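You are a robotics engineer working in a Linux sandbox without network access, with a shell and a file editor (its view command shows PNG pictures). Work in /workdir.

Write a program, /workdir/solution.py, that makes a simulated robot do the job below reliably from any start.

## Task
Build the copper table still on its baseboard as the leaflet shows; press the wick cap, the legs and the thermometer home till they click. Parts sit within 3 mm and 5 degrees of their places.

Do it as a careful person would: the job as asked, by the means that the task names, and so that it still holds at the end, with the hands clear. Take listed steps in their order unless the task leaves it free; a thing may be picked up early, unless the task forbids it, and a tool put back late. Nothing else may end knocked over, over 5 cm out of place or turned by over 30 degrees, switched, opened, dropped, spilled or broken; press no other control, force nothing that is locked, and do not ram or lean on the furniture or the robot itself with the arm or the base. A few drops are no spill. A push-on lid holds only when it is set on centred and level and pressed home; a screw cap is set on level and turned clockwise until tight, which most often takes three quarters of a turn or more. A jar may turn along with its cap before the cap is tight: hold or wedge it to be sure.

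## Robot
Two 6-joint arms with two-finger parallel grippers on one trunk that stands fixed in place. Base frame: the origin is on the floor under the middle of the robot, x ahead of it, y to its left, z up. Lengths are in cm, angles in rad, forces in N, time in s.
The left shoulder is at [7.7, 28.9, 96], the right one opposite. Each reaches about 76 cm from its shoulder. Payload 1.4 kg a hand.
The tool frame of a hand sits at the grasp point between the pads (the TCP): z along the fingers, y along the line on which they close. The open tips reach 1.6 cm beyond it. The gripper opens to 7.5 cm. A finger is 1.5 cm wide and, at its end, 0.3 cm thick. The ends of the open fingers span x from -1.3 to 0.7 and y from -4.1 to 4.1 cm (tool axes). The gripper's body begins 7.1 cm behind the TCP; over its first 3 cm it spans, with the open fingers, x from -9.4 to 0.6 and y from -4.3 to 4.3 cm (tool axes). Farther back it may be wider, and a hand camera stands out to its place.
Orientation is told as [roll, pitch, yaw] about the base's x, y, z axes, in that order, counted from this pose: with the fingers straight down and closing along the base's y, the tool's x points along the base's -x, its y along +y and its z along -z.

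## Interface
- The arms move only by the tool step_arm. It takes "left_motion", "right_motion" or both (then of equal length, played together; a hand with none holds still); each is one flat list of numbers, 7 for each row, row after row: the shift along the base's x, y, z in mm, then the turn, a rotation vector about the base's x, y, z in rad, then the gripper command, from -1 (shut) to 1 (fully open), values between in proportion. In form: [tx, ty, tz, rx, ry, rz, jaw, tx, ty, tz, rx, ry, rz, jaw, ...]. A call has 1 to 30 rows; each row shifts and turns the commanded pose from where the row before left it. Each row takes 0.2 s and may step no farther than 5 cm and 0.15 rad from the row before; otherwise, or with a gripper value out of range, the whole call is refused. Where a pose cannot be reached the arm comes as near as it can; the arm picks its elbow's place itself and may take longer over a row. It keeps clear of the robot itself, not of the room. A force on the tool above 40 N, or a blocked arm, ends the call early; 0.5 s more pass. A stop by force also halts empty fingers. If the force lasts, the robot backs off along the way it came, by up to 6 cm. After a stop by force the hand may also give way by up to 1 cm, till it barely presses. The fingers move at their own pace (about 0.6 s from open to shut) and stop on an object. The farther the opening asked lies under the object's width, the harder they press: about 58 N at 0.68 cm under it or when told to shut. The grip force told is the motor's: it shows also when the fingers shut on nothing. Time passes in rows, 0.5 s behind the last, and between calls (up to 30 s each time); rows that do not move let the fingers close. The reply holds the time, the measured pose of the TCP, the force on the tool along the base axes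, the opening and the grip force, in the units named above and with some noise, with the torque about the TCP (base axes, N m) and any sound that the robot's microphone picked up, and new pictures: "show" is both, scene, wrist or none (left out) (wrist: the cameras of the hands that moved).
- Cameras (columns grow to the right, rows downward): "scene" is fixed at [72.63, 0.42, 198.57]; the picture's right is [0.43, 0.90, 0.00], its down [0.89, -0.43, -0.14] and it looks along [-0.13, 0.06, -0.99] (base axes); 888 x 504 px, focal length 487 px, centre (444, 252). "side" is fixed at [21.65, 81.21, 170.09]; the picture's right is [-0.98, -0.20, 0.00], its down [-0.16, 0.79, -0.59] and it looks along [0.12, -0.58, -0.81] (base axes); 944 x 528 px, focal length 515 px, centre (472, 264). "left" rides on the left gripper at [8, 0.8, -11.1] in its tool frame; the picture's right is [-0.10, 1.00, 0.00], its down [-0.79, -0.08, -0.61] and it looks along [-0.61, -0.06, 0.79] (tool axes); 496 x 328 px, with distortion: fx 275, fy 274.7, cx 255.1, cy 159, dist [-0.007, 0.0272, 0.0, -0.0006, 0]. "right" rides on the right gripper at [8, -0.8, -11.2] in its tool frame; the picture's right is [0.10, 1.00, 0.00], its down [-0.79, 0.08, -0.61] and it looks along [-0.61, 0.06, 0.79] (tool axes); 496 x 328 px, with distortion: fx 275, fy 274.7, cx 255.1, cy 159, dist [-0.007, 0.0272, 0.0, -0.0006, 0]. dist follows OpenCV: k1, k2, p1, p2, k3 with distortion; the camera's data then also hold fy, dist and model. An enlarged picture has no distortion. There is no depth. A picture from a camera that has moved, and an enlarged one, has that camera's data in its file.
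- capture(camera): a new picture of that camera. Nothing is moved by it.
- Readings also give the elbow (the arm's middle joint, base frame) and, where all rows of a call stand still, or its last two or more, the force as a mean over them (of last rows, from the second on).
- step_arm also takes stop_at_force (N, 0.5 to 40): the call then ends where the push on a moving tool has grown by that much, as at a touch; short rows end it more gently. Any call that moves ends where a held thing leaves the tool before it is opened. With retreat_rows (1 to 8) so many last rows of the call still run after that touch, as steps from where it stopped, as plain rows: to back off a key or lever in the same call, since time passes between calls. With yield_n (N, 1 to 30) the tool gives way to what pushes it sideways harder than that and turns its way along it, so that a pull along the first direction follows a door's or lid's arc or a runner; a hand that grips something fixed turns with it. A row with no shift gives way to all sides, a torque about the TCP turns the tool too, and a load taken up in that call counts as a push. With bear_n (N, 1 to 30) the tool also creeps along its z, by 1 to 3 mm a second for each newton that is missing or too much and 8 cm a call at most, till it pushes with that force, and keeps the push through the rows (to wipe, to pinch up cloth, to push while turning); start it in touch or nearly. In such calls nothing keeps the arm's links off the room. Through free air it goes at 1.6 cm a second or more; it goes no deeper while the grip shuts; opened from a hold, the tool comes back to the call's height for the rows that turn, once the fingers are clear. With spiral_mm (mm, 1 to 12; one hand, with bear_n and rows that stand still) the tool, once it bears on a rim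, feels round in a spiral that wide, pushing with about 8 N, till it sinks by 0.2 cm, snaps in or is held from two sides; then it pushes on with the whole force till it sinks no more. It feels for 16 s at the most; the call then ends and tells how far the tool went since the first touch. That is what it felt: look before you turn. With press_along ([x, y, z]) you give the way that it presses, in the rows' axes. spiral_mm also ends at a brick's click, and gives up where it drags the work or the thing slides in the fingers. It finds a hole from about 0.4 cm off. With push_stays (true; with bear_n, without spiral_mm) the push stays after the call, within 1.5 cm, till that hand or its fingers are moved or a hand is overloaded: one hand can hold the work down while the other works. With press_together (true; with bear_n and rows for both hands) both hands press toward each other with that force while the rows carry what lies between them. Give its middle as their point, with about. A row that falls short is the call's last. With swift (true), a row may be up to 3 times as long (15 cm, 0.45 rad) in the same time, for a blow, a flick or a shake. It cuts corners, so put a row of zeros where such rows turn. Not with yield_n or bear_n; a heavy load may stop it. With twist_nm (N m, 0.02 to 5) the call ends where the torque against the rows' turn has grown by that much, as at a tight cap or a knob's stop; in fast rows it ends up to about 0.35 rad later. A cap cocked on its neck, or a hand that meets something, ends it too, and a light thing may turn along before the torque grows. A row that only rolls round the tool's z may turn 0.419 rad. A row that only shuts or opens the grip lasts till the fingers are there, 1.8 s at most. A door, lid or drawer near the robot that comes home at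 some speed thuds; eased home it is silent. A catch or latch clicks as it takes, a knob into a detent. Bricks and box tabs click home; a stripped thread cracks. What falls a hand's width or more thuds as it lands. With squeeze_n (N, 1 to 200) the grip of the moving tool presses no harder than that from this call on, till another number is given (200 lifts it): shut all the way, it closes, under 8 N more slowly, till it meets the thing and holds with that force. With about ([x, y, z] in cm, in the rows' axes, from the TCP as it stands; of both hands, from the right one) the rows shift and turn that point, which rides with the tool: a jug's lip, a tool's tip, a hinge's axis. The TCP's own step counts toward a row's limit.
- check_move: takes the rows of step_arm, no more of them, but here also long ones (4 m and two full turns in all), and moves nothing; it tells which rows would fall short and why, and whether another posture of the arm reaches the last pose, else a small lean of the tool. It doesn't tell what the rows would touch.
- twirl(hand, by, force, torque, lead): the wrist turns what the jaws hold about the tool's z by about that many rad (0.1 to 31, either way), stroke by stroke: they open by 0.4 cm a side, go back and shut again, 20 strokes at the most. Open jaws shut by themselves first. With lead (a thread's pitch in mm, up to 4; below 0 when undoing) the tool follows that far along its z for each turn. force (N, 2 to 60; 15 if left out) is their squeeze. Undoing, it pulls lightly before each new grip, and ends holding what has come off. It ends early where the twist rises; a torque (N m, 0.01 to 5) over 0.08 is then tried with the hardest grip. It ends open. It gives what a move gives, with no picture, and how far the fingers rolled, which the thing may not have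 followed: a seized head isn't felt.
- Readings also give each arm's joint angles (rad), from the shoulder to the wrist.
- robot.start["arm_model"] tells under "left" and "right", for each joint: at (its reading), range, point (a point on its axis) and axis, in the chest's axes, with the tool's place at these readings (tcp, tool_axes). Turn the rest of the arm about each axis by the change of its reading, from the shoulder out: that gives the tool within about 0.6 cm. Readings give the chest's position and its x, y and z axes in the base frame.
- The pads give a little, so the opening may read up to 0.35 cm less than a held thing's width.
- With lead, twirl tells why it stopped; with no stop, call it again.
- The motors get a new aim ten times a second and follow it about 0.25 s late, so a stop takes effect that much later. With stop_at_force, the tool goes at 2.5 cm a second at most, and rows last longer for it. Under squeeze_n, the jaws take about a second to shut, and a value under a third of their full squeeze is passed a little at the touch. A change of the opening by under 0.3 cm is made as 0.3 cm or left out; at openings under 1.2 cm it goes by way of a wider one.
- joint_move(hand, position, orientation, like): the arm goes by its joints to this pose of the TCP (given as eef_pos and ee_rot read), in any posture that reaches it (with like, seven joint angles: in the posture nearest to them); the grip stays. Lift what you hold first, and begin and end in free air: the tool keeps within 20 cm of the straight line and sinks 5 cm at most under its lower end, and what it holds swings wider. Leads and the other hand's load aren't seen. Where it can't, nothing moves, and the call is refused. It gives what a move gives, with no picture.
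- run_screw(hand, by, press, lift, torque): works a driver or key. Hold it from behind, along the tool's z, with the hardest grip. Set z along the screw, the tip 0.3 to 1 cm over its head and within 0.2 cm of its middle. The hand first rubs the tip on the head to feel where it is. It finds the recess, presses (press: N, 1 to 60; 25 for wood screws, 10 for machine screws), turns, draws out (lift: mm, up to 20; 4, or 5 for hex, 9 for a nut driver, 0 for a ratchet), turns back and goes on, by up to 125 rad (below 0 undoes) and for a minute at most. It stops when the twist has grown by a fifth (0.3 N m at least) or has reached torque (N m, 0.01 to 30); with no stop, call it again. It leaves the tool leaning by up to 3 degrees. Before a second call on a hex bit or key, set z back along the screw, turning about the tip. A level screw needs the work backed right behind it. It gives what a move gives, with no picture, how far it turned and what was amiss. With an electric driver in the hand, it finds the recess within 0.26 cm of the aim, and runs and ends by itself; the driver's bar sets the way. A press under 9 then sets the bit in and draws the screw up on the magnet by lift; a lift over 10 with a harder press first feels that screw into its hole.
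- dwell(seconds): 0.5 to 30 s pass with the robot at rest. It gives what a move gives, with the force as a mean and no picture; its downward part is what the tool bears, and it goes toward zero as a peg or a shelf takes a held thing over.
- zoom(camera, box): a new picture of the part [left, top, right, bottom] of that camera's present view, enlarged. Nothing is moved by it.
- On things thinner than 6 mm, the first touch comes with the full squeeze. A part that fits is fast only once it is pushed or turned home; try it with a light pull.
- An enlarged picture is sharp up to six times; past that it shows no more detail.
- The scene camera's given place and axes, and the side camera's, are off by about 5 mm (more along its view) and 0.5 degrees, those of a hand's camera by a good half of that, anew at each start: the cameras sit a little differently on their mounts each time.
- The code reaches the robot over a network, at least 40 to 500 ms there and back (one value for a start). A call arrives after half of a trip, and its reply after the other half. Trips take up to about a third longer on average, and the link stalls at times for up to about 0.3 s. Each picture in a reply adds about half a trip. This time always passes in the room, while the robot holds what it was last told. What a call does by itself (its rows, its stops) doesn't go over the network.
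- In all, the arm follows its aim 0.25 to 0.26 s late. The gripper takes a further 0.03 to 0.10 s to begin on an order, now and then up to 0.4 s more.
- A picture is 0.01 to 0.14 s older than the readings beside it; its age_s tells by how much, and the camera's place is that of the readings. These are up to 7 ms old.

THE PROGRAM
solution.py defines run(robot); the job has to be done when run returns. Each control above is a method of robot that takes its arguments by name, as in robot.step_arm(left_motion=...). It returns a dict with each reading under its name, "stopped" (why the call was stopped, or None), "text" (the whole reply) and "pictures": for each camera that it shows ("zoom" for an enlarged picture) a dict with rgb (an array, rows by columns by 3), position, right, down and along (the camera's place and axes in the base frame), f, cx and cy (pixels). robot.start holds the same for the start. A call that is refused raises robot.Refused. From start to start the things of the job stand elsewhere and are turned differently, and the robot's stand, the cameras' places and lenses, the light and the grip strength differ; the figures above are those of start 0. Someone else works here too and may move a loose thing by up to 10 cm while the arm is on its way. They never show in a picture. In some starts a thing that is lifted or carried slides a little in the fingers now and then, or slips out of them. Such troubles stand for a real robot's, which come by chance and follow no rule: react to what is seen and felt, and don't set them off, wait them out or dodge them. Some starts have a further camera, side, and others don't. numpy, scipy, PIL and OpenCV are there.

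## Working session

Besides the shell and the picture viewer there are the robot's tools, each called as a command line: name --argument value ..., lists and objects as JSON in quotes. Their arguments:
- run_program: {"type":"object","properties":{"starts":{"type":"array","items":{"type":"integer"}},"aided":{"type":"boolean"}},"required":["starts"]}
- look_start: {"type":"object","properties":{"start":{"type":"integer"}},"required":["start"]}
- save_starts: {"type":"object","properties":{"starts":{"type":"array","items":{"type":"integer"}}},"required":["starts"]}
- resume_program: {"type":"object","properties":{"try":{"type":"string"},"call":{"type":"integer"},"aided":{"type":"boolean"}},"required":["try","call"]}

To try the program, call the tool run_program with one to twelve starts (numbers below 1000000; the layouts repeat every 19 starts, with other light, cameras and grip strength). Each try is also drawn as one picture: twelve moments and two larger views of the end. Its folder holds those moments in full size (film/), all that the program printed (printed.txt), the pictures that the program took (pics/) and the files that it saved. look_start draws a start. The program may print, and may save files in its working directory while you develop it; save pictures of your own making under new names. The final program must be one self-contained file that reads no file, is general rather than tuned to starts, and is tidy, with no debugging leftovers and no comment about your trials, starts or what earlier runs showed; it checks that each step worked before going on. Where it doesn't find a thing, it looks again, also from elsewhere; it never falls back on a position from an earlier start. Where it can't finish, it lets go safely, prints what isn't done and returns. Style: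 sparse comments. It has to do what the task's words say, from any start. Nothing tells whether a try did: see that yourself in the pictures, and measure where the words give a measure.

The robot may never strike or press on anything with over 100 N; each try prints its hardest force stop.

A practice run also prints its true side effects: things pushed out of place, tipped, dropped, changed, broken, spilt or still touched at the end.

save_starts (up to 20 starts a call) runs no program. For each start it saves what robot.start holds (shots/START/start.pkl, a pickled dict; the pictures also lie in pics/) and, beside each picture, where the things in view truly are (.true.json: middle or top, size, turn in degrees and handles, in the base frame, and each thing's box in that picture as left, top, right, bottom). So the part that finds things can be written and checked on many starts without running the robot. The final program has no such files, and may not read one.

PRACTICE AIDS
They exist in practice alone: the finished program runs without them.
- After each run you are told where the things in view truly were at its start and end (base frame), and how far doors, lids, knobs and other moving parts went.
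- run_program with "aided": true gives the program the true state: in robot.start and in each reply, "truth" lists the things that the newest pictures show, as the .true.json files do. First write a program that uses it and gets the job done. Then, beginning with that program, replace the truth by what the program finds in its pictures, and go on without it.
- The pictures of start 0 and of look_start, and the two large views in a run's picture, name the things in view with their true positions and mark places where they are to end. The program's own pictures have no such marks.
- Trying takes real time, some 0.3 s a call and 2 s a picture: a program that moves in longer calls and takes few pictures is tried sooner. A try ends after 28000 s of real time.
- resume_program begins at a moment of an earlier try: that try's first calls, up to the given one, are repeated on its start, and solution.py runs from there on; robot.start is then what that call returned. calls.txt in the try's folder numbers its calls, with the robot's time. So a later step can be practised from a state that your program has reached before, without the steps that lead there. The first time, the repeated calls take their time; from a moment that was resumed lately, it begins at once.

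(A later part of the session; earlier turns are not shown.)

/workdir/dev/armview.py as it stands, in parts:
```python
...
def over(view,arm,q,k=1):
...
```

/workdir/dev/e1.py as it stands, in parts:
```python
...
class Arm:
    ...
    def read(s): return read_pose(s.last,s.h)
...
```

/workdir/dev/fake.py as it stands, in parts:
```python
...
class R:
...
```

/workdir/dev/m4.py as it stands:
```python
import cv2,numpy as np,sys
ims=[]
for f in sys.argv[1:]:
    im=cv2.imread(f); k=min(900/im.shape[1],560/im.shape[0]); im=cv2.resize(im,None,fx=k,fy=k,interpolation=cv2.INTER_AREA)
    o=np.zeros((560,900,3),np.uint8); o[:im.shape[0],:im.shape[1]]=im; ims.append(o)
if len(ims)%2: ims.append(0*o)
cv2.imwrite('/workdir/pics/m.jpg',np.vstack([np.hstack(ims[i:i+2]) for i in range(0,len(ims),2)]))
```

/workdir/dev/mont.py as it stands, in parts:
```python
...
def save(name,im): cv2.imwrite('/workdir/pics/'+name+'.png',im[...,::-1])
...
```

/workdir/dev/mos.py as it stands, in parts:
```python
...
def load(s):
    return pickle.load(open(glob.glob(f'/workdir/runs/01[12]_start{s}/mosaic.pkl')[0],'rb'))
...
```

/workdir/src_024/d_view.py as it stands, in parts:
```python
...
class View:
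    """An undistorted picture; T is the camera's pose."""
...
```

```bash
cd /workdir; cat src/k_job.py
```

```text
# ---------------------------------------------------------------- the job

class Job(Cell):
    def __init__(self, robot):
        super().__init__(robot)
        self.parts, self.sockets = [body for kind in KIT for body in self.things if body.kind == kind], {}

    def goal(self, part):
        kit = KIT[part.kind]
        T = pose(apply(self.named(kit.on).T, kit.at), self.board.T[:3, :3]) @ pose([*self.sockets.get(part, (0, 0)), 0])
        funnel = self.named("coil")
        if part.kind == "head" and self.board.bears(funnel):
            T = shifted(T, (self.named("sieve").centre - T[:3, 3]) * [0.5, 0.5, 0])
            T = T @ spin(np.clip(heading(apply(inv(T) @ funnel.T, 9 * EZ)), -2 * DEG, 2 * DEG))
        return T

    def home(self, part):
        kit = KIT[part.kind]
        if not (part.sure and part.parent is self.named(kit.on)):
            return False
        if kit.click:
            return part.clicked
        off = inv(self.goal(part)) @ part.T
        turn = 0 if kit.turns == 36 else wrap(heading(off[:, 0]), 2 * np.pi / kit.turns)
        return norm(off[:3, 3]) < 0.3 and off[2, 2] > np.cos(4.5 * DEG) and abs(turn) < 4.5 * DEG

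    @contextlib.contextmanager
    def foreseen(self, part):
        """For a while, things stand as they will when a part's turn has come."""
        before = [(p, p.parent, p.local) for p in self.parts[:self.parts.index(part)] if not self.board.bears(p)]
        for p, _, _ in before:
            p.put(self.goal(p), self.named(KIT[p.kind].on))
        yield self.goal(part)
        for p, parent, local in before:
            p.parent, p.local = parent, local

    def demands(self, part, T):
        """How far a part has to rise to come free of a place, and how hard it is pressed there."""
        kit = KIT[part.kind]
        seated = norm((T - self.goal(part))[:2, 3]) < 1.5
        return (kit.gates[0] + 1.5, kit.click) if seated else (3, 0)

    def options(self, part, T, room, wanted=(True, True), push=0):
        G, widths, _ = holds(part.kind)
        return np.array([effort(arm, room, T @ G, opening(widths)[:, None], w, push) for arm, w in zip(self.arms, wanted)])

    def room(self, part, T):
        return Room(solids(self.besides(part)) + [(part.shape, T)])

    def choose(self, part, start, goal):
        """The cost, arm, hold and width that take a part from one pose to another."""
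        (G, widths, costs), turns, (rise, push) = holds(part.kind), KIT[part.kind].turns, self.demands(part, goal)
        here, there = self.room(part, start), self.room(part, goal)
        pick = self.options(part, start, here, np.isfinite(best_turn(self.options(part, goal, None), turns)))
        put = self.options(part, goal, there, np.isfinite(best_turn(pick, turns)), push)
        for _ in range(60):
            total = pick + best_turn(put, turns) + costs[:, None]
            a, h, t = np.unravel_index(np.argmin(total), total.shape)
            if np.isinf(total[a, h, t]):
                break
            same = np.arange(t, t + 36, 36 // turns) % 36
            u, arm, width = same[np.argmin(put[a, h, same])], self.arms[a], opening(widths[h])
            if way_out(arm, here, start @ G[h, t], width, self.demands(part, start)[0]) is None:
                pick[a, h, t] = np.inf
            elif way_out(arm, there, goal @ G[h, u], width, rise) is None:
                put[a, h, u] = np.inf
            else:
                return Plan(total[a, h, t], arm, G[h, t], widths[h])
        return Plan(np.inf, None, None, None)

    def free_places(self, part, flat):
        """Poses in which a part can be set down between the other things, and how cramped each is."""
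        yaws = [0] if KIT[part.kind].turns == 36 and flat[2, 2] > 0.95 else np.arange(12) * 30 * DEG
        if part.kind == "ring" and self.named("rest").sure:
            return shifted(self.named("rest").T, 1.8 * EZ) @ spin(yaws), 0 * yaws
        others = np.concatenate([apply(b.T, b.shape.points) for b in self.besides(part)])[:, :2]
        radius = norm(apply(flat, part.shape.points)[:, :2], axis=1).max()
        spots = np.reshape(np.mgrid[20:75:3.0, -55:56:3.0], (2, -1)).T
        clear = np.where(within(self.corners, spots, -radius - 3), cKDTree(others).query(spots)[0] - radius, 0)
        spots, clear = spots[clear > 1.5], clear[clear > 1.5]
        places = np.array([pose([*p, 0]) @ spin(yaw) @ flat for p in spots for yaw in yaws]).reshape(-1, 4, 4)
        return places, np.repeat(0.25 * np.maximum(5 - clear, 0), len(yaws))

    def detour(self, part):
        """The best way to a part's seat with a new grip on the table between: its cost, the first plan and that place."""
        (G, _, costs), kit, flat = holds(part.kind), KIT[part.kind], as_set_down(part.kind)[0]
        places, rough = self.free_places(part, flat)
        with self.foreseen(part) as goal:
            last = self.options(part, goal, self.room(part, goal), push=kit.click)
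        upright = (np.abs((flat @ G)[..., 2, 1]) < 0.1) & ((flat @ G)[..., 2, 2] < -0.5)
        for end in self.options(part, part.T, self.room(part, part.T)), last:
            known = np.where(upright, best_turn(end, kit.turns) + costs[:, None], np.inf)
            least = np.full(len(places), np.inf)
            for arm, cost in zip(self.arms, known):
                ok = np.isfinite(cost)
                for hold, c in list(zip(G[ok], cost[ok]))[::ok.sum() // 150 + 1]:
                    least = np.minimum(least, c + effort(arm, None, places @ hold, 0))
            rough = rough + least
        best = (np.inf, None, None)
        for _ in range(12):
            if not np.isfinite(rough).any() or rough.min() + 0.5 > best[0]:
                break
            T = places[np.argmin(rough)]
            rough = rough + 1.5 * (norm(places[:, :3, 3] - T[:3, 3], axis=1) < 7) * (places[:, :3, 2] @ T[:3, 2] > 0.8)
            first = self.choose(part, part.T, T)
            if first.arm:
                with self.foreseen(part) as goal:
                    best = min(best, (first.cost + self.choose(part, T, goal).cost, first, T), key=lambda way: way[0])
        return best

    def spot(self, arm, part, shift, turn):
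        """Measures a part that stands or lies with a hand's camera."""
        view = arm.look(part.centre, part.shape.radius + 2 * shift + 0.5)
        F = pose(part.centre)
        fit = seek([view], [(part.shape, inv(F) @ part.T)], F, doubt_at_rest(part.T, shift, turn), self.hiding(arm, part))
        if fit.score < 0.25:
            part.sure = False
            raise Mishap("the %s is not where it was" % part.kind)
        part.put(fit.T @ inv(F) @ part.T)

    def take(self, part, plan):
        (arm, G, width), rise = plan[1:], self.demands(part, part.T)[0]
        back = way_out(arm, self.room(part, part.T), part.T @ G, opening(width), rise)
        arm.jaw = opening(width)
        self.travel(arm, arm.solve(shifted(part.T @ G, back))[0])
        self.spot(arm, part, 0.5, 3)
        arm.reach(shifted(part.T @ G, back), 0.3, 1)
        arm.reach(part.T @ G, 0.2, 2)
        self.spot(arm, part, 0.15, 1)
        arm.reach(part.T @ G, 0.12, 5)
        if norm(gap(arm.T, part.T @ G)[:3]) > 0.6:
            raise Mishap("the %s hand does not get to the %s" % (arm.name, part.kind))
        arm.grip(0, squeeze_n=KIT[part.kind].squeeze)
        if abs(arm.width + 0.12 - width) > min(0.45, 0.5 * width):
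            part.sure = False
            arm.grip(opening(width))
            raise Mishap("the fingers have not closed on the %s" % part.kind)
        held = inv(arm.T) @ part.T
        part.parent, part.local, part.width = arm, shifted(held, -EY * apply(held @ G, PAD)[1]), arm.width
        arm.load, arm.refuge = part, None
        arm.reach(shifted(arm.T, rise * EZ), 0.6, 2)
        self.gauge(arm, [arm.look(part.centre, part.shape.radius + 1)], 0.2, 3)

    def gauge(self, arm, views, shift, turn):
        """Measures how a part sits in the fingers."""
        part, F = arm.load, arm.T @ pose(PAD)
        prior = belief([shift, min(shift, 0.1), shift], [min(turn / 2, 2), turn, min(turn / 2, 2)], F[:3, :3])
        guesses = [F @ pose(R=rot(a * turn * DEG * EY)) for a in np.arange(-4, 5) / 2] if turn > 5 else None
        hiding = solids(self.besides(part)) + screens(arm, len(views) == 1)
        if part.kind == "cooler" and turn >= 3:
            part.put(respun(views, part, hiding), arm)
        fit = seek(views, [(part.shape, inv(F) @ part.T)], F, prior, hiding, guesses)
        if fit.score < 0.2:
            raise Mishap("the %s is not seen in the fingers" % part.kind)
        part.put(fit.T @ inv(F) @ part.T, arm)

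    def measure(self, arm, watcher, goal, wide=False):
        """The shift and turn that would take the part in the hand to the goal."""
        part = arm.load
        focus, radius = part.centre - EZ, part.shape.radius + (4 if wide else 2)
        own, across = (self.register(camera, focus, radius) for camera in (arm, watcher))
        views, both, slide = [across], own.tied and across.tied, (0.3, 3) if wide else (0.15, 1.5)
        if not both:
            self.gauge(arm, [own], *slide)
            views += [self.register(camera, focus, radius + 2) for camera in self.fixed if camera is not watcher]
        if not any(view.tied for view in (own, *views)):
            raise Mishap("the still is not where it was")
        # The hand's own camera tells little along its line of sight.
        F = pose(part.centre)
        prior = belief([0.03, 0.03, 0.25], 0.2, rot(swing(EZ, part.centre - own.eye))) if own.tied else belief(0.25, 0.7)
        move = seek([v for v in views if v.tied], [(part.shape, inv(F) @ part.T)], F, prior, self.hiding(watcher, part)).T @ inv(F)
        arm.drift, own.T = move @ arm.drift, move @ own.T
        if both:
            self.gauge(arm, [own, across], *slide)
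        return gap(part.T, goal)

    def aim(self, arm, goal):
        """The goal, turned to suit the arm that holds the part, and the way out for its fingers, if there are any."""
        part = arm.load
        goals, (rise, push) = goal @ TURNS[::36 // KIT[part.kind].turns], self.demands(part, goal)
        room, width = self.room(part, goal), opening(arm.width)
        cost = effort(arm, room, goals @ inv(part.local), width, push=push)
        for i in np.argsort(cost)[:np.isfinite(cost).sum()]:
            back = way_out(arm, room, goals[i] @ inv(part.local), width, rise)
            if back is not None:
                return goals[i], back

    def carry(self, arm, goal):
        """Brings the part in the hand over a place, allowing for any slide on the way."""
        part = arm.load
        for _ in range(3):
            aimed, held = self.aim(arm, goal), part.local
            if not aimed:
                raise Mishap("the %s cannot be set in as it is held" % part.kind)
            turned, back = aimed
            self.travel(arm, arm.solve(shifted(turned, self.demands(part, goal)[0] * EZ) @ inv(held))[0])
            self.gauge(arm, [arm.look(part.centre, part.shape.radius + 2)], 0.4, 8)
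            if norm(gap(held, part.local) * [1, 1, 1, 8, 8, 8]) < 0.6:
                break
        return turned, back

    def post(self, arm, goal):
        """Brings the other hand's camera to where it sees the part and its seat from the side."""
        part, watcher, (rise, push) = arm.load, self.other(arm), self.demands(arm.load, goal)
        T, placed = goal @ inv(part.local), shifted(goal, KIT[part.kind].gates[0] * EZ)
        q, focus = arm.solve(T)[0], placed[:3, 3] + 0.5 * EZ
        postures, eyes = vantages(watcher, Room(solids(self.besides()), arm, q), focus, (24, 31, 39, 48))
        for busy in *arm.solve(shifted(T, np.array([rise * EZ, -4.5 * T[:3, 2]])))[0], arm.pressing(q, push):
            ok = Room([], arm, busy).gaps(watcher, postures, watcher.jaw).min(-1) > 1.5
            postures, eyes = postures[ok], eyes[ok]
        sight, own = unit(focus - eyes), unit(focus - (T @ arm.mount)[:3, 3])
        score = norm(np.cross(sight, own), axis=1) * np.minimum(norm(sight[:, :2], axis=1) + 0.2, 1) - 0.004 * norm(focus - eyes, axis=1)
        score = score * 0.6 ** failed(watcher, postures)
        hiding = solids(self.besides(part)) + screens(arm, False, arm.solve(placed @ inv(part.local))[0])
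        best = np.argsort(-score)[:30]
        for i in best:
            P = part.shape.edges(placed, eyes[i], 0.4)[0]
            seen = ~np.any([shape.hides(To, P, eyes[i]) for shape, To in hiding], 0)
            score[i] *= np.average(seen, weights=1 / (3 + norm(P - focus, axis=1)))
        room = Room(solids(self.besides()), arm)
        for i in best[np.argsort(-score[best])][:4]:
            try:
                way = room.route(watcher, postures[i], watcher.jaw)
            except Mishap:
                continue
            watcher.follow(way)
            return watcher
        return self.fixed[-1]

    def enter(self, arm, watcher, goal):
        """Lines the part up as it glides down to each opening, and lowers it; tells whether it went into the last."""
        part, kit = arm.load, KIT[arm.load.kind]
        for gate in kit.gates:
            high = (part.T - goal)[2, 3] - gate
            if high > 1.3 and not arm.lower(high - 1, 0.7):
                return False
            for i, hover in enumerate((0.6, 0.4, 0.3, 0.25, 0.25, 0.25)):
                arm.trim(shifted(goal, (gate + hover) * EZ) @ inv(part.local), part.local[:3, 3])
                d = self.measure(arm, watcher, goal)
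                if norm(d[:2]) < kit.play * (0.7 + 0.15 * i) and norm(d[3:5 + (kit.turns < 36)]) < 1.2 * DEG:
                    break
        arm.lower((part.T - goal)[2, 3], 0.4)
        for _ in range(2):
            if -self.measure(arm, watcher, goal)[2] < kit.gates[-1] - 0.25:
                return True
            arm.bear(arm.T, 3)
        return False

    def press(self, arm, watcher, goal):
        """Bears on the part, in ever firmer strokes if it is one that clicks; tells whether it is home."""
        part, click, heard = arm.load, KIT[arm.load.kind].click, self.link.clicks
        T = shifted(arm.T, EZ * (goal - part.T)[2, 3] / 2)
        with contextlib.suppress(Mishap):
            arm.bear(T, 3)
            for force in range(click - 4, 31, 5) if click else ():
                T = shifted(T, EZ * (arm.T - T)[2, 3] / 2)
                if self.link.clicks > heard or not arm.stroke(T, force):
                    break
            arm.bear(arm.T, 0)
            arm.relax()
        if click and self.link.clicks > heard:
            part.put(goal, arm)
            return True
        return -self.measure(arm, watcher, goal)[2] < (0.05 if click else 0.28)

    def release(self, arm, back, parent=None):
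        part, width = arm.load, opening(arm.width)
        arm.line(arm.T)
        part.put(part.T, parent)
        part.clarity, arm.load, arm.refuge = 0, None, shifted(arm.T, back)
        arm.grip(width)
        arm.reach(arm.refuge, 0.6, 1)

    def set_down(self, arm, place):
        part = arm.load
        place, back = self.carry(arm, place)
        arm.reach(shifted(place, 0.8 * EZ) @ inv(part.local), 0.15, 2)
        arm.lower(1.3, 0.35)
        self.release(arm, back)
        part.put(shifted(place, (part.T - place)[:3, 3] * [1, 1, 0]))
        self.spot(arm, part, 0.4, 4)

    def put_aside(self, arm):
        """Sets the part in the hand down wherever its hold allows."""
        part, ways = arm.load, []
        for flat in as_set_down(part.kind):
            places, cost = self.free_places(part, flat)
            cost = cost + effort(arm, None, places[:, None] @ TURNS[::max(3, 36 // KIT[part.kind].turns)] @ inv(part.local), 0).min(1)
            cost = cost + norm(places[:, :3, 3] - self.board.centre, axis=1) / 40
            for place in places[np.argsort(cost)[:np.isfinite(cost).sum()]][:60:3]:
                if len(ways) < 6 and self.aim(arm, place):
                    with self.foreseen(part) as goal:
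                        ways.append((self.choose(part, place, goal).cost, place))
        if not ways:
            raise Mishap("there is no place to set the %s down" % part.kind)
        self.set_down(arm, min(ways, key=lambda way: way[0])[1])

    def shift(self, part, plan, place):
        self.take(part, plan)
        self.set_down(plan.arm, place)
        self.park()

    def prepare(self, part):
        """Moves a part now if the still, once it is built up, would be in the way."""
        with self.foreseen(part) as goal:
            later = self.choose(part, part.T, goal).cost
            later = min(later, self.detour(part)[0]) if later > 3.5 else later
        if later > 3.5:
            cost, plan, place = self.detour(part)
            if cost + 1 < later:
                self.shift(part, plan, place)

    def fetch(self, part):
        """Takes a part in a hold that suits its seat, by way of another place on the table if need be."""
        for _ in range(3):
            plan = self.choose(part, part.T, self.goal(part))
            cost, first, place = self.detour(part) if plan.cost > 3.5 else (np.inf, None, None)
            if cost + 0.5 > plan.cost or not first:
                break
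            self.shift(part, first, place)
        if not plan.arm:
            raise Mishap("neither hand can bring the %s to its place" % part.kind)
        self.take(part, plan)

    def seat(self, arm):
        part, kit = arm.load, KIT[arm.load.kind]
        goal, back = self.carry(arm, self.goal(part))
        for attempt in range(4):
            if attempt % 2 == 0:
                watcher = self.post(arm, goal)
            if norm(self.measure(arm, watcher, goal, True)[3:]) > 14 * DEG:
                raise Mishap("the %s has turned in the fingers" % part.kind)
            arm.reach(shifted(goal, (kit.gates[0] + 1) * EZ) @ inv(part.local), 0.2, 2)
            if self.enter(arm, watcher, goal) and self.press(arm, watcher, goal):
                break
            arm.line(shifted(arm.T, (kit.gates[0] + 1.3 - (part.T - goal)[2, 3]) * EZ))
            self.other(arm).shunned.append(self.other(arm).q)
        else:
            raise Mishap("the %s does not go in" % part.kind)
        part.clicked, arm.shunned, self.other(arm).shunned = kit.click > 0, [], []
        self.release(arm, back, self.named(kit.on))
        views = [self.register(camera, part.centre, part.shape.radius + 2, part) for camera in self.arms + self.fixed]
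        F = pose(part.centre)
        fit = seek([v for v in views if v.tied], [(part.shape, inv(F) @ part.T)], F, belief(0.2, 2), solids(self.besides(part)) + screens(arm, True))
        part.sure = fit.score > 0.25
        if part.sure:
            part.put(fit.T @ inv(F) @ part.T, part.parent)
        self.park(self.other(arm), arm)
        return gap(goal, part.T)

    def recover(self):
        """Gets both hands clear after a mishap, and notes a part that has left the fingers."""
        for arm in self.arms:
            part = arm.load
            with contextlib.suppress(Mishap):
                arm.relax()
            if part and arm.width < part.width - min(0.6, 0.6 * part.width):
                part.put(shifted(as_set_down(part.kind)[0], part.centre * [1, 1, 0]))
                part.sure, arm.load = False, None
            if np.abs(PARK[arm.name] - arm.q).max() > 0.15:
                arm.shunned.append(arm.q)
                with contextlib.suppress(Mishap):
                    arm.reach(shifted(arm.T, 2.5 * EZ) if arm.refuge is None else arm.refuge, 0.6, 1)
            arm.refuge = None

    def advance(self, part, failures):
        """One try at the next step."""
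        for body in self.board, part:
            if body.local is None or self.calibrated and not body.sure:
                raise Mishap("the %s is not to be found" % body.kind)
        if not self.calibrated:
            self.calibrate()
            far_first = sorted(THIRDS, key=lambda p: -apply(self.board.T, [*p, 0])[0])
            self.sockets = dict(zip((p for p in self.parts if p.kind == "leg"), far_first))
            return
        for arm in self.arms:
            if arm.load and (arm.load is not part or failures % 2 == 0 or not self.aim(arm, self.goal(part))):
                self.put_aside(arm)
                self.park()
        if not isinstance(part.parent, Arm):
            if failures < 4 and part.kind in ("burner", "ring") and all(p.sure for p in self.parts):
                for later in self.parts[self.parts.index(part) + 1:]:
                    self.prepare(later)
            self.fetch(part)
        self.seat(part.parent)

    def build(self):
        """Works through the steps; gives the parts that are not in place."""
        tries = collections.Counter()
        while True:
            part = next((part for part in self.parts if not self.home(part)), self.board)
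            tries[part] += 1
            if tries[part] > 8:
                break
            try:
                self.park()
                self.glance()
                self.search()
                part = next((part for part in self.parts if not self.home(part)), None)
                if part is None:
                    return []
                self.advance(part, tries[part] - 1)
            except Mishap as mishap:
                print("Trying again, as %s." % mishap)
                self.recover()
        for arm in self.arms:
            with contextlib.suppress(Mishap):
                if arm.load:
                    self.put_aside(arm)
                self.park(arm)
        return [part for part in self.parts if not self.home(part)]


def run(robot):
    left = Job(robot).build()
    print("Not in place: %s." % ", ".join(part.kind for part in left) if left else "The still is built.")
```

```bash
cd /workdir; cat dev/armview.py; cat dev/lib.py; cat dev/fake.py; cat dev/x6.py; cat dev/show.sh; ls runs | tail -30; nproc; free -g
```

```text
__name__='x'; exec(open('/workdir/dev/fake.py').read()); os.chdir('/workdir')
from PIL import Image
def sends(run):
    rec=[r for r in pickle.load(open('/workdir/runs/%s/rec.pkl'%run,'rb')) if r['tag']=='send']
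    calls=[l for l in open('/workdir/runs/%s/calls.txt'%run) if 'step_arm' in l]; n=0; out={}
    for r in rec:
        n+=(len(r['aims'])+29)//30
        if n<=len(calls): out[int(calls[n-1].split()[0])]=r
    return out
def picture(path):
    d=json.load(open(path[:-4]+'.json')); d['rgb']=np.array(Image.open(path).convert('RGB')); return d
def over(view,arm,q,k=1):
    img=cv2.resize(view.rgb,None,fx=k,fy=k,interpolation=cv2.INTER_CUBIC); img=np.uint8(255*(img/255.)**0.6)
    P=balls(arm,q,4.0)[len(FINGERS):]; R=RADII[len(FINGERS):]; m=np.zeros(img.shape[:2],np.uint8)
    for p,r in zip(P,R):
        z=apply(inv(view.T),p)[2]
        if z>r: cv2.circle(m,tuple((view.project(p)*k).astype(int)),int(k*r*view.f/z),1,-1)
    cv2.drawContours(img,cv2.findContours(m,cv2.RETR_LIST,cv2.CHAIN_APPROX_NONE)[0],-1,(0,255,255),1)
    J=apply(arm.drift,chain(arm.name,q)[1]); uv=(view.project(J)*k).astype(int)
    for a,b in zip(uv,uv[1:]): cv2.line(img,tuple(a),tuple(b),(255,0,0),1); cv2.circle(img,tuple(b),3,(255,0,0),-1)
    return img
import glob,sys,pickle,json,time
for _f in sorted(glob.glob('/workdir/src/*.py')): exec(compile(open(_f).read(),_f,'exec'))
sys.path.insert(0,'/workdir/dev')
from mont import tile,save
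np.set_printoptions(precision=2,suppress=True,linewidth=170)
def draw(view,items,col=(0,255,255),img=None,k=1,others=(),spacing=5):
    img=cv2.resize(view.rgb,None,fx=k,fy=k,interpolation=cv2.INTER_CUBIC) if img is None else img
    for i,(sh,T) in enumerate(items):
        P,uv,n=view.outline(sh,T,[o for j,o in enumerate(items) if j!=i]+list(others),spacing=spacing)
        for p in uv: cv2.circle(img,tuple((((p+.5)*k-.5)*16).round().astype(int)),10,col,-1,cv2.LINE_AA,4)
    return img
# dry check of planner pieces without the simulator
exec(open('/workdir/dev/mos.py').read()); import os; os.chdir('/tmp'); exec(open('/workdir/dev/hooks.py').read())
class R:
    def __init__(s,n): s.start=pickle.load(open(f'/workdir/shots/{n}/start.pkl','rb'))
def world(n):
    J=Job(R(3)); pend=list(J.things)
    for k,T in pickle.load(open(f'/workdir/dev/sv_scene{n}.pkl','rb')):
        b=next(b for b in pend if b.kind==k); pend.remove(b); b.put(T); b.sure=True
    J.corners=Survey(stitched(load(n)['scene'])).corners
    return J
if __name__=='__main__':
  for n in map(int,sys.argv[1:]):
    J=world(n); legs=[b for b in J.things if b.kind=='leg']; J.sockets=dict(zip(legs,THIRDS)); out=[]; t=time.time()
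    J.shift=lambda p,plan,T:(out.append('EARLY '+p.kind),p.put(T))
    for p in J.parts[1:]: J.prepare(p)
    for k in KIT:
        for part in (legs if k=='leg' else [J.named(k)]):
            goal=J.goal(part); r=J.choose(part,part.T,goal); d=J.detour(part) if r.cost>3.5 else None
            out.append('%s %.1f%s%s'%(k[:3],r.cost,r.arm and '/%s%d'%(r.arm.name[0],np.degrees(np.arccos(np.clip(-r.hold[2,2],-1,1)))) or '',d and '(via %.1f)'%d[0] or ''))
            part.put(goal,J.named(KIT[k].on))
    print(n,*out,'%.0fs'%(time.time()-t),flush=True)
def from_state(path):
    calls,things,arms,drifts,corners,sockets,lenses,mounts=pickle.load(open('/workdir/'+path,'rb'))
    j=Job(R(3)); j.corners=corners; j.calibrated=True; j.sockets={j.things[i]:p for i,p in sockets.items()}
    for a,s,m in zip(j.arms,arms,mounts): a.bias,a.mount,a.stand,a.lead,a.loose,a.jaw=s; a.given_mount=m; a.drift=a.stand
    for b,(k,T,p,sure,cl,ck) in zip(j.things,things): b.local=None if T is False else T; b.sure,b.clarity,b.clicked=sure,cl,ck
    Ts=[b.local for b in j.things]
    for b,T,t in zip(j.things,Ts,things):
        if t[2] is not None: b.parent,b.local=j.things[t[2]],inv(Ts[t[2]])@T
    return j
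exec(open('/workdir/dev/lib.py').read())
def run(robot):
    J=Job(robot); L,R=J.arms; out=[]
    J.park()
    for q in ([0.25,0.55,1.35,1.15,0,0],[0.25,0.55,1.35,0.0,0,0],[0.25,0.55,1.35,0.7,0.9,1.2]):
        J.travel(L,np.array(q)); pts=chain('left',L.q)[1]; focus=0.25*pts[2]+0.75*pts[3]; side=chain('left',L.q)[2][1]
        ps,eyes=vantages(R,Room([],L),focus,(42,50,58),TABLE+22)
        J.travel(R,ps[np.argmax(np.abs(unit(focus-eyes)@side))])
        for cam,rad in [(R,22)]+[(c,24) for c in J.fixed]:
            v=cam.look(focus,rad); out.append((dict(rgb=v.rgb,f=v.f,cx=v.c[0]+.5,cy=v.c[1]+.5),v.T,L.q))
        J.park(R)
    pickle.dump(out,open('arm.pkl','wb'))
#!/bin/bash
# show.sh RUN PART [n] : condensed log of a step
awk "/STEP $2 ${3:-}/{f=1} f{print} /SEATED/{if(f)exit}" runs/$1/log.txt | grep -v "trim\|seek\|glance" | sed 's/  */ /g; s/\[ /[/g; s/ \]/]/g' | cut -d']' -f2- | sed 's/ F .*//; s/ measure //; s/real.*//' | cut -c1-90 | tr '\n' ';' | cut -c1-${4:-3000}; echo
017_start2
018_start2
019_start40
019_start43
019_start47
019_start53
020_start0
020_start1
021_start40
021_start43
021_start47
021_start53
022_start0
023_start0
023_start1
024_start38
024_start39
024_start41
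024_start44
024_start50
024_start51
025_start42
025_start45
025_start46
025_start48
025_start49
025_start52
025_start54
025_start55
026_start0
2
               total        used        free      shared  buff/cache   available
Mem:               3           0           3           0           0           3
Swap:              0           0           0
```

```bash
cd /workdir; cat > /tmp/a2.py <<'E'
exec(open('/workdir/dev/armview.py').read())
out=pickle.load(open('runs/026_start0/arm.pkl','rb')); arm=Job(R(3)).arms[0]
ims=[over(View(p,T),arm,q) for p,T,q in out]
print([i.shape for i in ims])
ims=[cv2.resize(i,(620,int(620*i.shape[0]/i.shape[1]))) for i in ims]
h=max(i.shape[0] for i in ims); ims=[np.pad(i,((0,h-i.shape[0]),(0,0),(0,0))) for i in ims]
save('arm',np.vstack([np.hstack(ims[i:i+3]) for i in (0,3,6)]))
E
python3 /tmp/a2.py
```

```text
[(324, 496, 3), (504, 888, 3), (528, 944, 3), (324, 496, 3), (504, 888, 3), (528, 944, 3), (324, 496, 3), (504, 888, 3), (528, 944, 3)]
```

View /workdir/pics/arm.png

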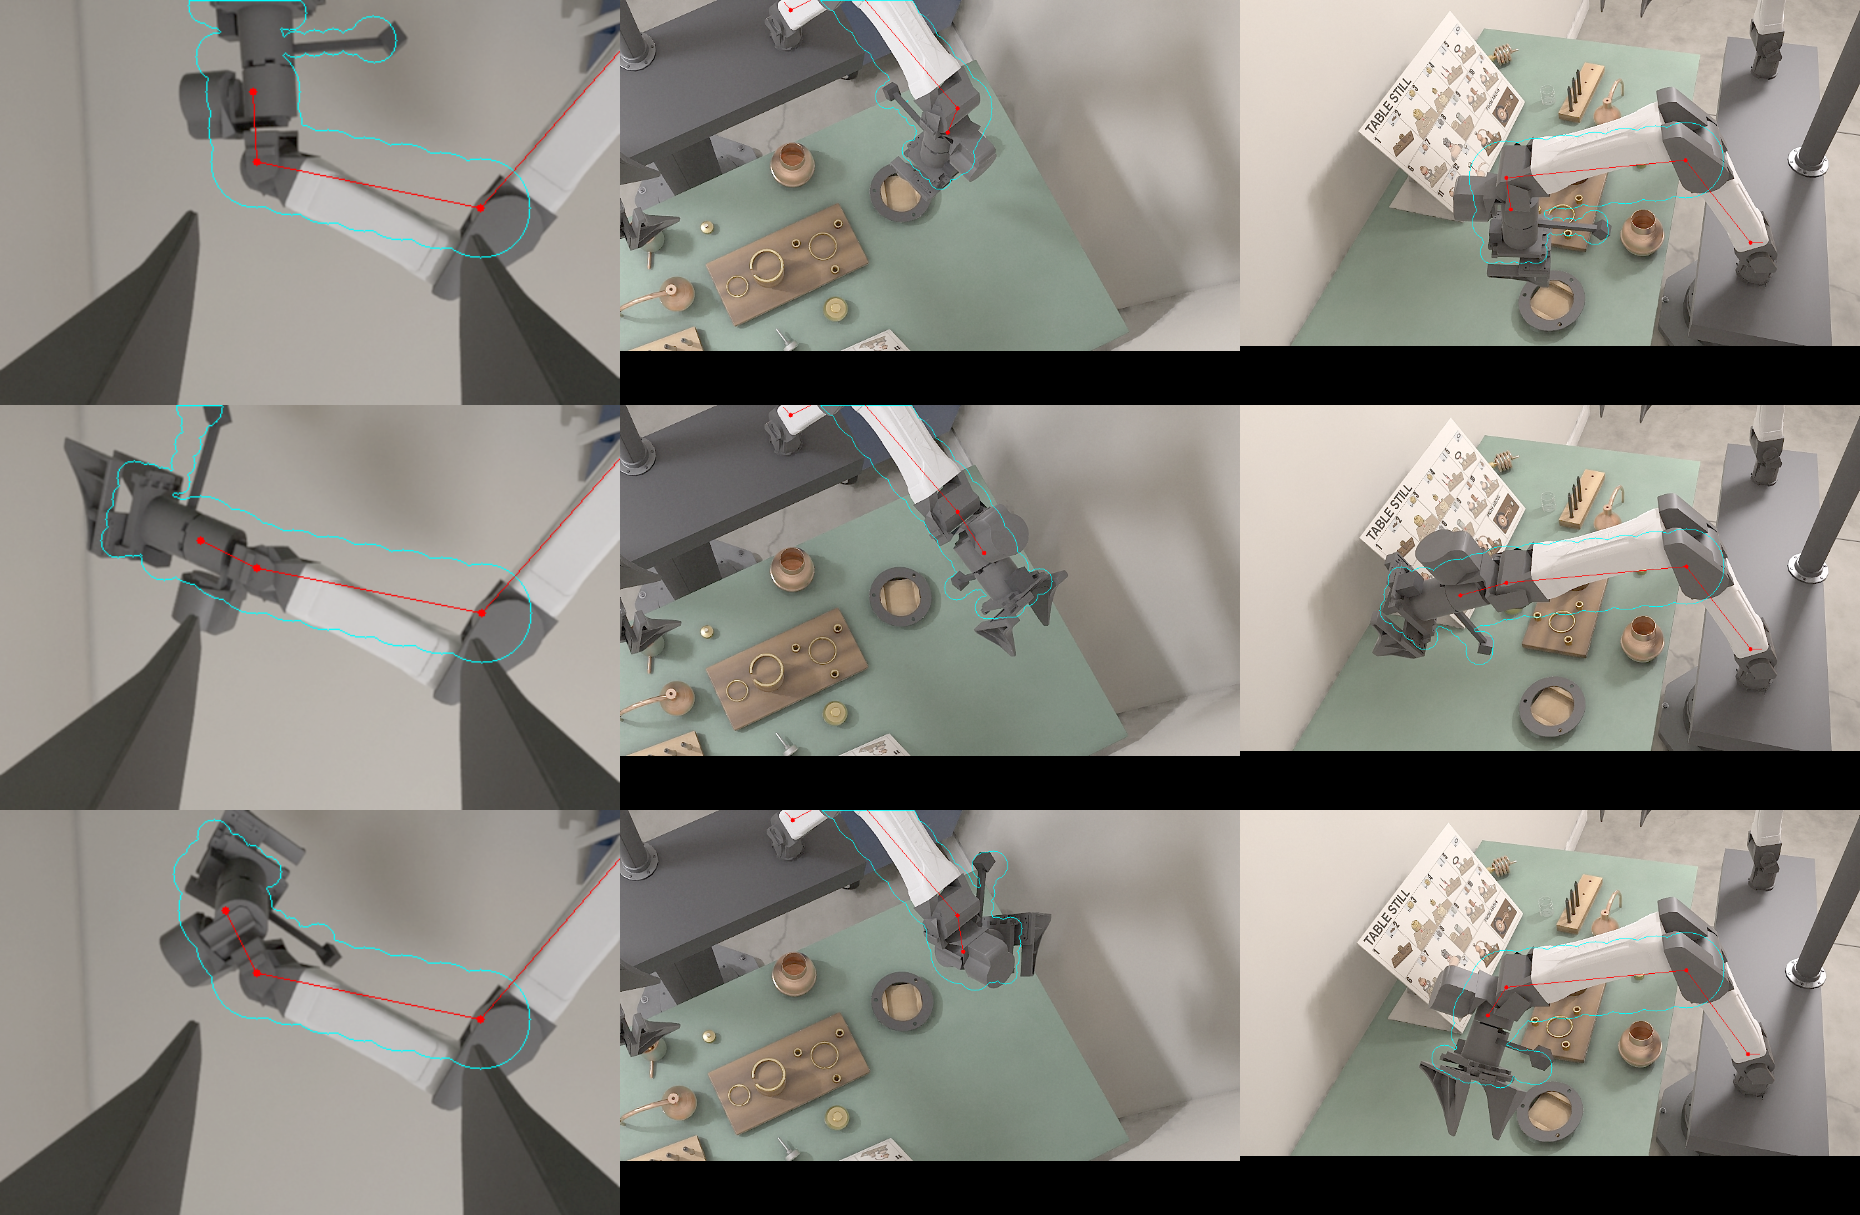

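```bash
cd /workdir; for r in runs/025_*; do echo $r $(grep -h "STEP" $r/log.txt | tail -1) $(tail -1 $r/log.txt) pics $(ls $r/pics/*.png | wc -l); stat -c '%y' $r/log.txt $r/state*.pkl | sort | sed -n '1p;$p' | cut -c12-19 | tr '\n' ' '; echo; done
cat dev/sub.py; for p in leg; do grep -n "STEP\|MISHAP\|SEATED" runs/025_start48/log.txt | head -40; done
```

```text
runs/025_start42 [962 1670s] STEP thermometer 7 real 3001 cpu 648 mem 297 [965 1706s] END real 3017 pics 551
02:01:18 02:46:15 
runs/025_start45 [649 1178s] STEP glass 7 real 2122 cpu 526 mem 324 [649 1178s] END real 2123 pics 357
02:03:11 02:31:49 
runs/025_start46 [539 987s] STEP cooler 7 real 1715 cpu 298 mem 310 [544 1006s] END real 1751 pics 264
02:02:21 02:25:38 
runs/025_start48 [873 1465s] STEP thermometer 0 real 2646 cpu 435 mem 326 [926 1567s] END real 2816 pics 457
02:01:43 02:42:51 
runs/025_start49 [446 677s] STEP boiler 7 real 1267 cpu 235 mem 307 [449 691s] END real 1275 pics 259
02:02:15 02:17:41 
runs/025_start52 [1090 2294s] STEP thermometer 1 real 4042 cpu 616 mem 346 [1140 2405s] END real 4261 pics 605
02:02:20 03:06:58 
runs/025_start54 [761 1275s] STEP thermometer 0 real 2357 cpu 423 mem 284 [816 1368s] END real 2532 pics 434
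02:02:14 02:38:09 
runs/025_start55 [774 1613s] STEP thermometer 1 real 2508 cpu 429 mem 281 [830 1742s] END real 2737 pics 412
02:02:06 02:42:00 
def sub(p,*pairs):
    s=open(p).read()
    for a,b in pairs:
        assert s.count(a)==1,(p,a,s.count(a)); s=s.replace(a,b)
    open(p,'w').write(s)
def between(p,a,b):
    s=open(p).read(); i=s.index(a); return s[i:s.index(b,i)]
16:[12 7s] STEP burner 0 real 347 cpu 91 mem 326
32:[47 109s] STEP burner 1 real 449 cpu 104 mem 326
74:[84 177s] SEATED [-0.4 -0.1  0.4  0.1  0.4  0.4]
78:[98 177s] STEP cap 0 real 542 cpu 117 mem 326
150:[150 268s] SEATED [-0.2 -0.   0.2  0.   0.2  0. ]
152:[153 268s] STEP leg 0 real 673 cpu 133 mem 326
275:[238 396s] MISHAP the leg does not go in
278:[246 412s] STEP leg 1 real 914 cpu 162 mem 326
407:[328 532s] MISHAP the leg does not go in
410:[335 545s] STEP leg 2 real 1169 cpu 200 mem 326
411:[335 545s] MISHAP there is no place to set the leg down
414:[338 545s] STEP leg 3 real 1178 cpu 202 mem 326
449:[370 606s] SEATED [0.3 1.2 0.9 0.1 0.  0. ]
451:[373 606s] STEP leg 0 real 1271 cpu 213 mem 326
522:[428 704s] SEATED [ 0.5  1.3  0.1  0.7 -0.2  0. ]
524:[431 704s] STEP leg 0 real 1407 cpu 232 mem 326
584:[481 792s] SEATED [ 0.1  0.1  0.   0.1  0.  -0.1]
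586:[484 792s] STEP ring 0 real 1529 cpu 249 mem 326
631:[525 869s] SEATED [ 0.3 -0.4  0.4  0.1  0.1 -0.1]
633:[528 869s] STEP boiler 0 real 1646 cpu 265 mem 326
676:[569 943s] SEATED [-1.2  0.3  0.3  0.5  0.8 -0.5]
678:[571 943s] STEP sieve 0 real 1747 cpu 280 mem 326
719:[613 1016s] SEATED [ 0.1 -0.   0.8 -0.8  0.3 -0.2]
721:[615 1016s] STEP glass 0 real 1865 cpu 295 mem 326
776:[657 1096s] SEATED [ 0.2 -0.1  0.3 -0.1 -0.3 -0.1]
778:[659 1096s] STEP cooler 0 real 1990 cpu 316 mem 326
834:[699 1173s] SEATED [-0.7  0.4 -0.4  0.1  0.2  0.5]
836:[701 1173s] STEP coil 0 real 2125 cpu 341 mem 326
918:[770 1297s] SEATED [-0.8 -0.2  0.2  0.   0.3  0.2]
920:[773 1297s] STEP head 0 real 2338 cpu 379 mem 326
1064:[871 1465s] SEATED [-0.5 -0.2  0.4 -0.2  0.2 -0.3]
1066:[873 1465s] STEP thermometer 0 real 2646 cpu 435 mem 326
1122:[924 1567s] SEATED [-0.2 -0.1 -0.9 -0.4  0.6  0. ]
```

```bash
cd /workdir; sed -n 152,225p runs/025_start48/log.txt | cut -c1-190; echo ...; sed -n 405,450p runs/025_start48/log.txt | cut -c1-190
```

```text
[153 268s] STEP leg 0 real 673 cpu 133 mem 326
[153 268s]   choose leg 0.77 left lean 40 z 5.0
[155 276s]     seek#80 spot leg score 0.68 n 107 strain 1.7 [ 4.5 -2.2  1.   0.1 -0.1  0. ]
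[158 279s]     seek#81 spot leg score 0.80 n 103 strain 0.4 [-0.1 -0.5  0.6 -0.1 -0.  -0. ]
[159 281s]    trim [ 1.9 -1.3  1.9 -0.6 -0.1 -0.3]
[160 283s]    trim [ 0.1  0.2  0.5 -0.3  0.5 -0.2]
[164 287s]     seek#82 gauge leg score 0.67 n 80 strain 1.1 [ 0.7  0.   0.4 -1.7 -0.2  0. ]
[164 287s]   took leg w 0.87 local [-1.3  0.4  0.8  0.3 -1.7 -0.6]
[166 291s]     seek#83 gauge leg score 0.70 n 74 strain 0.9 [-3.3  1.2 -0.3  1.2  3.   0. ]
[168 293s]     seek#84 gauge leg score 0.68 n 82 strain 0.1 [-0.4  0.3  0.2 -0.1 -0.5 -0. ]
[168 293s]   carried leg w 0.87 lean 42
[169 300s]   post right
[170 300s]     seek#85 register cap score 0.60 n 245 strain 0.5 [-1.1  0.4  0.1 -0.1 -0.1  0. ]
[171 300s]     seek#86 register cap score 0.73 n 356 strain 0.3 [ 0.2 -0.3 -0.  -0.1 -0.1  0.1]
[171 300s]     seek#87 measure leg score 0.76 n 33 strain 1.4 [-2.7  1.   0.8  0.  -0.   0. ]
[171 300s]     seek#88 gauge leg score 0.66 n 108 strain 0.0 [-0.2  0.1 -0.1  0.  -0.4 -0. ]
[171 300s]    measure [-1.2  1.5 30.8  0.1 -1.  -0.1]
[172 305s]    trim [-0.9  1.  -2.2  0.1 -0.7 -0.1]
[173 306s]    trim [ 0.4 -0.8  1.5 -0.5 -0.8  0.2]
[174 306s]     seek#89 register cap score 0.55 n 276 strain 1.7 [-2.4  0.7  0.4  0.  -0.  -0. ]
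[175 306s]     seek#90 register cap score 0.69 n 396 strain 0.2 [ 0.  -0.4  0.1 -0.  -0.1  0.1]
[175 306s]     seek#91 measure leg score 0.59 n 43 strain 2.7 [-3.8  1.3  1.   0.  -0.   0. ]
[175 306s]     seek#92 gauge leg score 0.53 n 130 strain 3.2 [-0.3  0.3 -2.5 -0.3 -0.8 -0. ]
[175 306s]    measure [-0.6 -0.2 19.8 -0.8 -1.5  0.2]
[176 313s]    trim [-0.3 -0.2  1.2 -0.5 -0.4  0.2]
[177 313s]     seek#93 register cap score 0.59 n 259 strain 4.4 [-4.   0.9  0.7  0.   0.  -0. ]
[178 313s]     seek#94 register cap score 0.70 n 392 strain 0.0 [-0.  -0.1  0.1  0.  -0.   0. ]
[178 313s]     seek#95 measure leg score 0.67 n 44 strain 2.9 [-3.8  1.4  1.2  0.   0.  -0. ]
[178 313s]     seek#96 gauge leg score 0.54 n 122 strain 0.6 [-0.1 -0.2  1.  -0.3 -0.2  0. ]
[178 313s]    measure [-0.  -0.2 20.9 -0.8 -0.6  0.2]
[180 316s]    lower False 2.09 F [-1.8, 1.1, 6.1]
[181 316s]     seek#97 register cap score 0.59 n 239 strain 4.3 [-3.9  0.9  0.8  0.   0.1 -0. ]
[182 316s]     seek#98 register cap score 0.70 n 389 strain 0.0 [ 0.1 -0.2 -0.  -0.   0.  -0. ]
[182 316s]     seek#99 measure leg score 0.31 n 45 strain 5.4 [-5.2  1.8  1.5 -0.   0.  -0. ]
[182 316s]     seek#100 gauge leg score 0.55 n 105 strain 2.7 [ 0.6 -0.3 -0.7  0.6  2.1  0. ]
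[182 316s]    measure [ 1.2 -0.6 20.4 -0.5  0.8  0.1]
[183 320s]    bear 3 dev [ 0.2 -0.  -0.2 -0.  -0.  -0. ] F [-2.3, 0.0, 5.0] [0.01, 0.11, 0.02] lean 41
[184 320s]     seek#101 register cap score 0.60 n 237 strain 8.8 [-5.4  2.   1.3 -0.   0.1 -0. ]
[185 320s]     seek#102 register cap score 0.70 n 389 strain 0.0 [ 0.1 -0.1 -0.1 -0.   0.  -0. ]
[185 320s]     seek#103 measure leg score 0.45 n 45 strain 5.6 [-5.3  1.9  1.6  0.   0.1 -0. ]
[185 320s]     seek#104 gauge leg score 0.59 n 106 strain 0.9 [ 0.5 -0.1 -0.1  0.4  1.2 -0. ]
[185 320s]    measure [ 0.9 -0.5 20.4 -0.   2.   0.2]
[186 323s]    bear 3 dev [0. 0. 0. 0. 0. 0.] F [-2.6, 0.3, 5.8] [0.04, 0.14, 0.0] lean 41
[186 323s]   enter False
[189 325s]     seek#105 register cap score 0.58 n 250 strain 9.6 [-4.6  2.8  3.  -0.1 -0.1  0. ]
[190 325s]     seek#106 register cap score 0.70 n 351 strain 0.0 [-0.1  0.   0.  -0.   0.  -0. ]
[190 325s]     seek#107 measure leg score 0.62 n 35 strain 4.8 [-4.9  1.7  1.5  0.   0.   0. ]
[190 325s]     seek#108 gauge leg score 0.61 n 88 strain 0.2 [ 0.3  0.2  0.1  0.5  0.7 -0. ]
[190 325s]    measure [ 0.9 -0.2 21.7  0.8  3.   0.3]
[192 332s]    trim [-0.3 -0.2  1.7 -0.2 -0.9 -0. ]
[193 332s]     seek#109 register cap score 0.54 n 260 strain 8.0 [-5.2  1.4  1.6  0.  -0.   0. ]
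[194 332s]     seek#110 register cap score 0.69 n 396 strain 0.1 [ 0.  -0.1  0.1  0.  -0.1  0. ]
[194 332s]     seek#111 measure leg score 0.66 n 44 strain 5.1 [-5.2  1.9  1.2  0.   0.   0. ]
[194 332s]     seek#112 gauge leg score 0.58 n 104 strain 0.4 [-0.1 -0.3  0.6  0.2 -0.1  0. ]
[194 332s]    measure [-0.3  0.  22.1  0.  -0.9 -0.1]
[197 337s]    lower False 2.21 F [-4.1, 1.1, 6.2]
[198 337s]     seek#113 register cap score 0.55 n 253 strain 8.3 [-5.4  1.9  0.1  0.   0.   0. ]
[199 337s]     seek#114 register cap score 0.70 n 392 strain 0.0 [ 0.2 -0.1 -0.  -0.  -0.  -0. ]
[199 337s]     seek#115 measure leg score 0.33 n 45 strain 8.5 [-6.7  2.4  1.3 -0.   0.  -0. ]
[199 337s]     seek#116 gauge leg score 0.53 n 108 strain 1.8 [ 0.5 -0.3  0.8  0.5  1.7  0. ]
[199 337s]    measure [ 1.  -0.4 22.2  0.2 -0.3 -0.1]
[200 340s]    bear 3 dev [-0.3  0.1 -0.2  0.   0.   0. ] F [0.1, 0.3, 5.5] [0.1, 0.14, 0.0] lean 46
[201 340s]     seek#117 register cap score 0.55 n 248 strain 14.4 [-7.   2.6  1.   0.   0.2 -0. ]
[202 340s]     seek#118 register cap score 0.70 n 393 strain 0.0 [ 0.  -0.1  0.1  0.   0.  -0. ]
[202 340s]     seek#119 measure leg score 0.50 n 43 strain 7.8 [-6.4  2.3  1.2  0.   0.1  0. ]
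[202 340s]     seek#120 gauge leg score 0.56 n 104 strain 0.5 [0.3 0.  0.3 0.3 0.9 0. ]
[202 340s]    measure [ 0.8 -0.3 22.5  0.5  0.5 -0.1]
[203 343s]    bear 3 dev [ 0.   0.1 -0.   0.  -0.   0. ] F [-0.5, 0.0, 5.4] [0.03, 0.13, 0.02] lean 46
[203 343s]   enter False
[206 348s]   post right
[207 348s]     seek#121 register cap score 0.51 n 249 strain 10.9 [-5.7  2.   2.4  0.  -0.1 -0.1]
[208 348s]     seek#122 register cap score 0.58 n 390 strain 0.3 [ 0.4  0.6 -0.7  0.   0.  -0.1]
[208 348s]     seek#123 measure leg score 0.70 n 34 strain 7.0 [-6.1  2.2  1.1 -0.   0.   0. ]
[208 348s]     seek#124 gauge leg score 0.57 n 90 strain 0.1 [ 0.2 -0.1 -0.9  0.3  0.7  0. ]
...
[327 530s]   enter False
[328 532s]   !! seat the leg does not go in
[328 532s] MISHAP the leg does not go in
[330 534s]   recovered [(0.87, 'leg'), (7.5, None)]
[335 545s]   glance leaf 0.94 base 0.69 bloc 0.79 ring 0.75 boil 0.64 head 0.74 cool 0.64 siev 0.70 burn 0.61 cap 0.00 coil 0.60 ther 0.53 leg 0.45 leg 0.47 leg 0.50 glas 0.42 rest 0.51
[335 545s] STEP leg 2 real 1169 cpu 200 mem 326
[335 545s] MISHAP there is no place to set the leg down
[335 545s]   recovered [(0.87, 'leg'), (7.5, None)]
[338 545s]   glance leaf 0.94 base 0.69 bloc 0.79 ring 0.75 boil 0.64 head 0.74 cool 0.65 siev 0.71 burn 0.61 cap 0.00 coil 0.60 ther 0.53 leg 0.45 leg 0.47 leg 0.50 glas 0.43 rest 0.50
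[338 545s] STEP leg 3 real 1178 cpu 202 mem 326
[340 556s]     seek#234 gauge leg score 0.81 n 62 strain 4.7 [ 0.7 -0.4 -8.3 -0.4  3.4 -0. ]
[342 559s]     seek#235 gauge leg score 0.84 n 72 strain 0.7 [-0.3  0.7 -1.3 -0.4 -2.3  0.2]
[342 559s]   carried leg w 0.87 lean 59
[343 565s]   post right
[344 565s]     seek#236 register cap score 0.61 n 77 strain 0.4 [-0.8  0.1  0.2 -0.1 -0.1 -0. ]
[345 565s]     seek#237 register cap score 0.72 n 586 strain 0.1 [-0.4  0.1  0.1 -0.1  0.   0. ]
[345 565s]     seek#238 measure leg score 0.56 n 49 strain 14.6 [-9.4  1.7  0.9 -0.  -0.   0. ]
[345 565s]     seek#239 gauge leg score 0.73 n 110 strain 0.2 [-0.8  0.2 -0.3 -0.2 -0.8  0. ]
[345 565s]    measure [-6.1  1.1 28.6 -0.5 -3.2  0.1]
[347 570s]    trim [-0.6  0.2  0.4  0.2  0.4 -0.1]
[348 570s]     seek#240 register cap score 0.61 n 41 strain 4.1 [-2.4 -0.3 -3.1  0.1  0.1 -0.1]
[349 570s]     seek#241 register cap score 0.72 n 580 strain 0.0 [ 0.1 -0.1 -0.   0.  -0.  -0. ]
[349 570s]     seek#242 gauge leg score 0.84 n 71 strain 0.0 [-0.   0.  -0.1  0.  -0.1 -0. ]
[350 570s]     seek#243 register cap score 0.78 n 436 strain 0.0 [-0.  0. -0. -0. -0.  0.]
[351 570s]     seek#244 register cap score 0.75 n 1097 strain 0.0 [-0.  -0.1 -0.  -0.  -0.   0. ]
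[351 570s]     seek#245 measure leg score 0.47 n 136 strain 0.1 [ 0.3 -0.2 -0.8  0.   0.1  0. ]
[351 570s]    measure [-0.2  0.1 19.5  0.2  0.3 -0.1]
[356 579s]    lower True 1.95 F [-1.4, 0.3, 1.2]
[357 579s]     seek#246 register cap score 0.54 n 175 strain 18.4 [-8.4  1.4  0.1  0.  -0.1  0. ]
[358 579s]     seek#247 register cap score 0.70 n 680 strain 0.1 [-0.  -0.4  0.1 -0.   0.   0. ]
[358 579s]     seek#248 measure leg score 0.59 n 46 strain 12.3 [-8.5  1.5  1.4  0.   0.   0. ]
[358 579s]     seek#249 gauge leg score 0.73 n 103 strain 0.1 [-0.3 -0.1  0.4 -0.  -0.2 -0. ]
[358 579s]    measure [ 0.3  0.1  4.   0.2  0.4 -0.1]
[358 579s]   enter True
[359 582s]    bear 3 dev [-0.8  0.2  1.1 -0.1 -0.1  0. ] F [-1.3, 0.0, 5.5] [0.01, 0.13, -0.03] lean 55
[360 586s]    step |  / heard: snap
[360 586s]    stroke 16 True dev [-1.   0.2 -0.4 -0.1 -0.1  0.1]
[361 587s]    bear 0 dev [ 0.5  0.1  0.6 -0.  -0.1  0.1] F [-1.7, 0.3, -0.3] [-0.07, -0.03, -0.01] lean 55
[361 587s]   pressed True
[365 592s]     seek#250 register cap score 0.48 n 80 strain 3.7 [-3.1 -0.6 -1.7  0.1  0.1 -0.1]
[366 592s]     seek#251 register cap score 0.74 n 633 strain 0.0 [ 0.2 -0.1  0.1 -0.   0.  -0. ]
[367 592s]     seek#252 register cap score 0.82 n 317 strain 0.1 [-0.  -0.1  0.2 -0.1  0.1 -0. ]
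[368 592s]     seek#253 register cap score 0.74 n 1281 strain 0.0 [-0.  -0.1 -0.2 -0.   0.   0. ]
[368 592s]     seek#254 seat leg score 0.52 n 352 strain 0.4 [0.2 1.  0.8 0.1 0.  0. ]
[370 606s] SEATED [0.3 1.2 0.9 0.1 0.  0. ]
[373 606s]   glance leaf 0.94 base 0.70 bloc 0.79 ring 0.75 boil 0.63 head 0.74 cool 0.64 siev 0.71 burn 0.61 cap 0.00 coil 0.59 ther 0.53 leg 0.00 leg 0.47 leg 0.50 glas 0.43 rest 0.50
```

```bash
cd /workdir; python3 dev/m4.py runs/025_start48/fits/{097,098,099,100,103,104}.jpg
```

```text
(no output)
```

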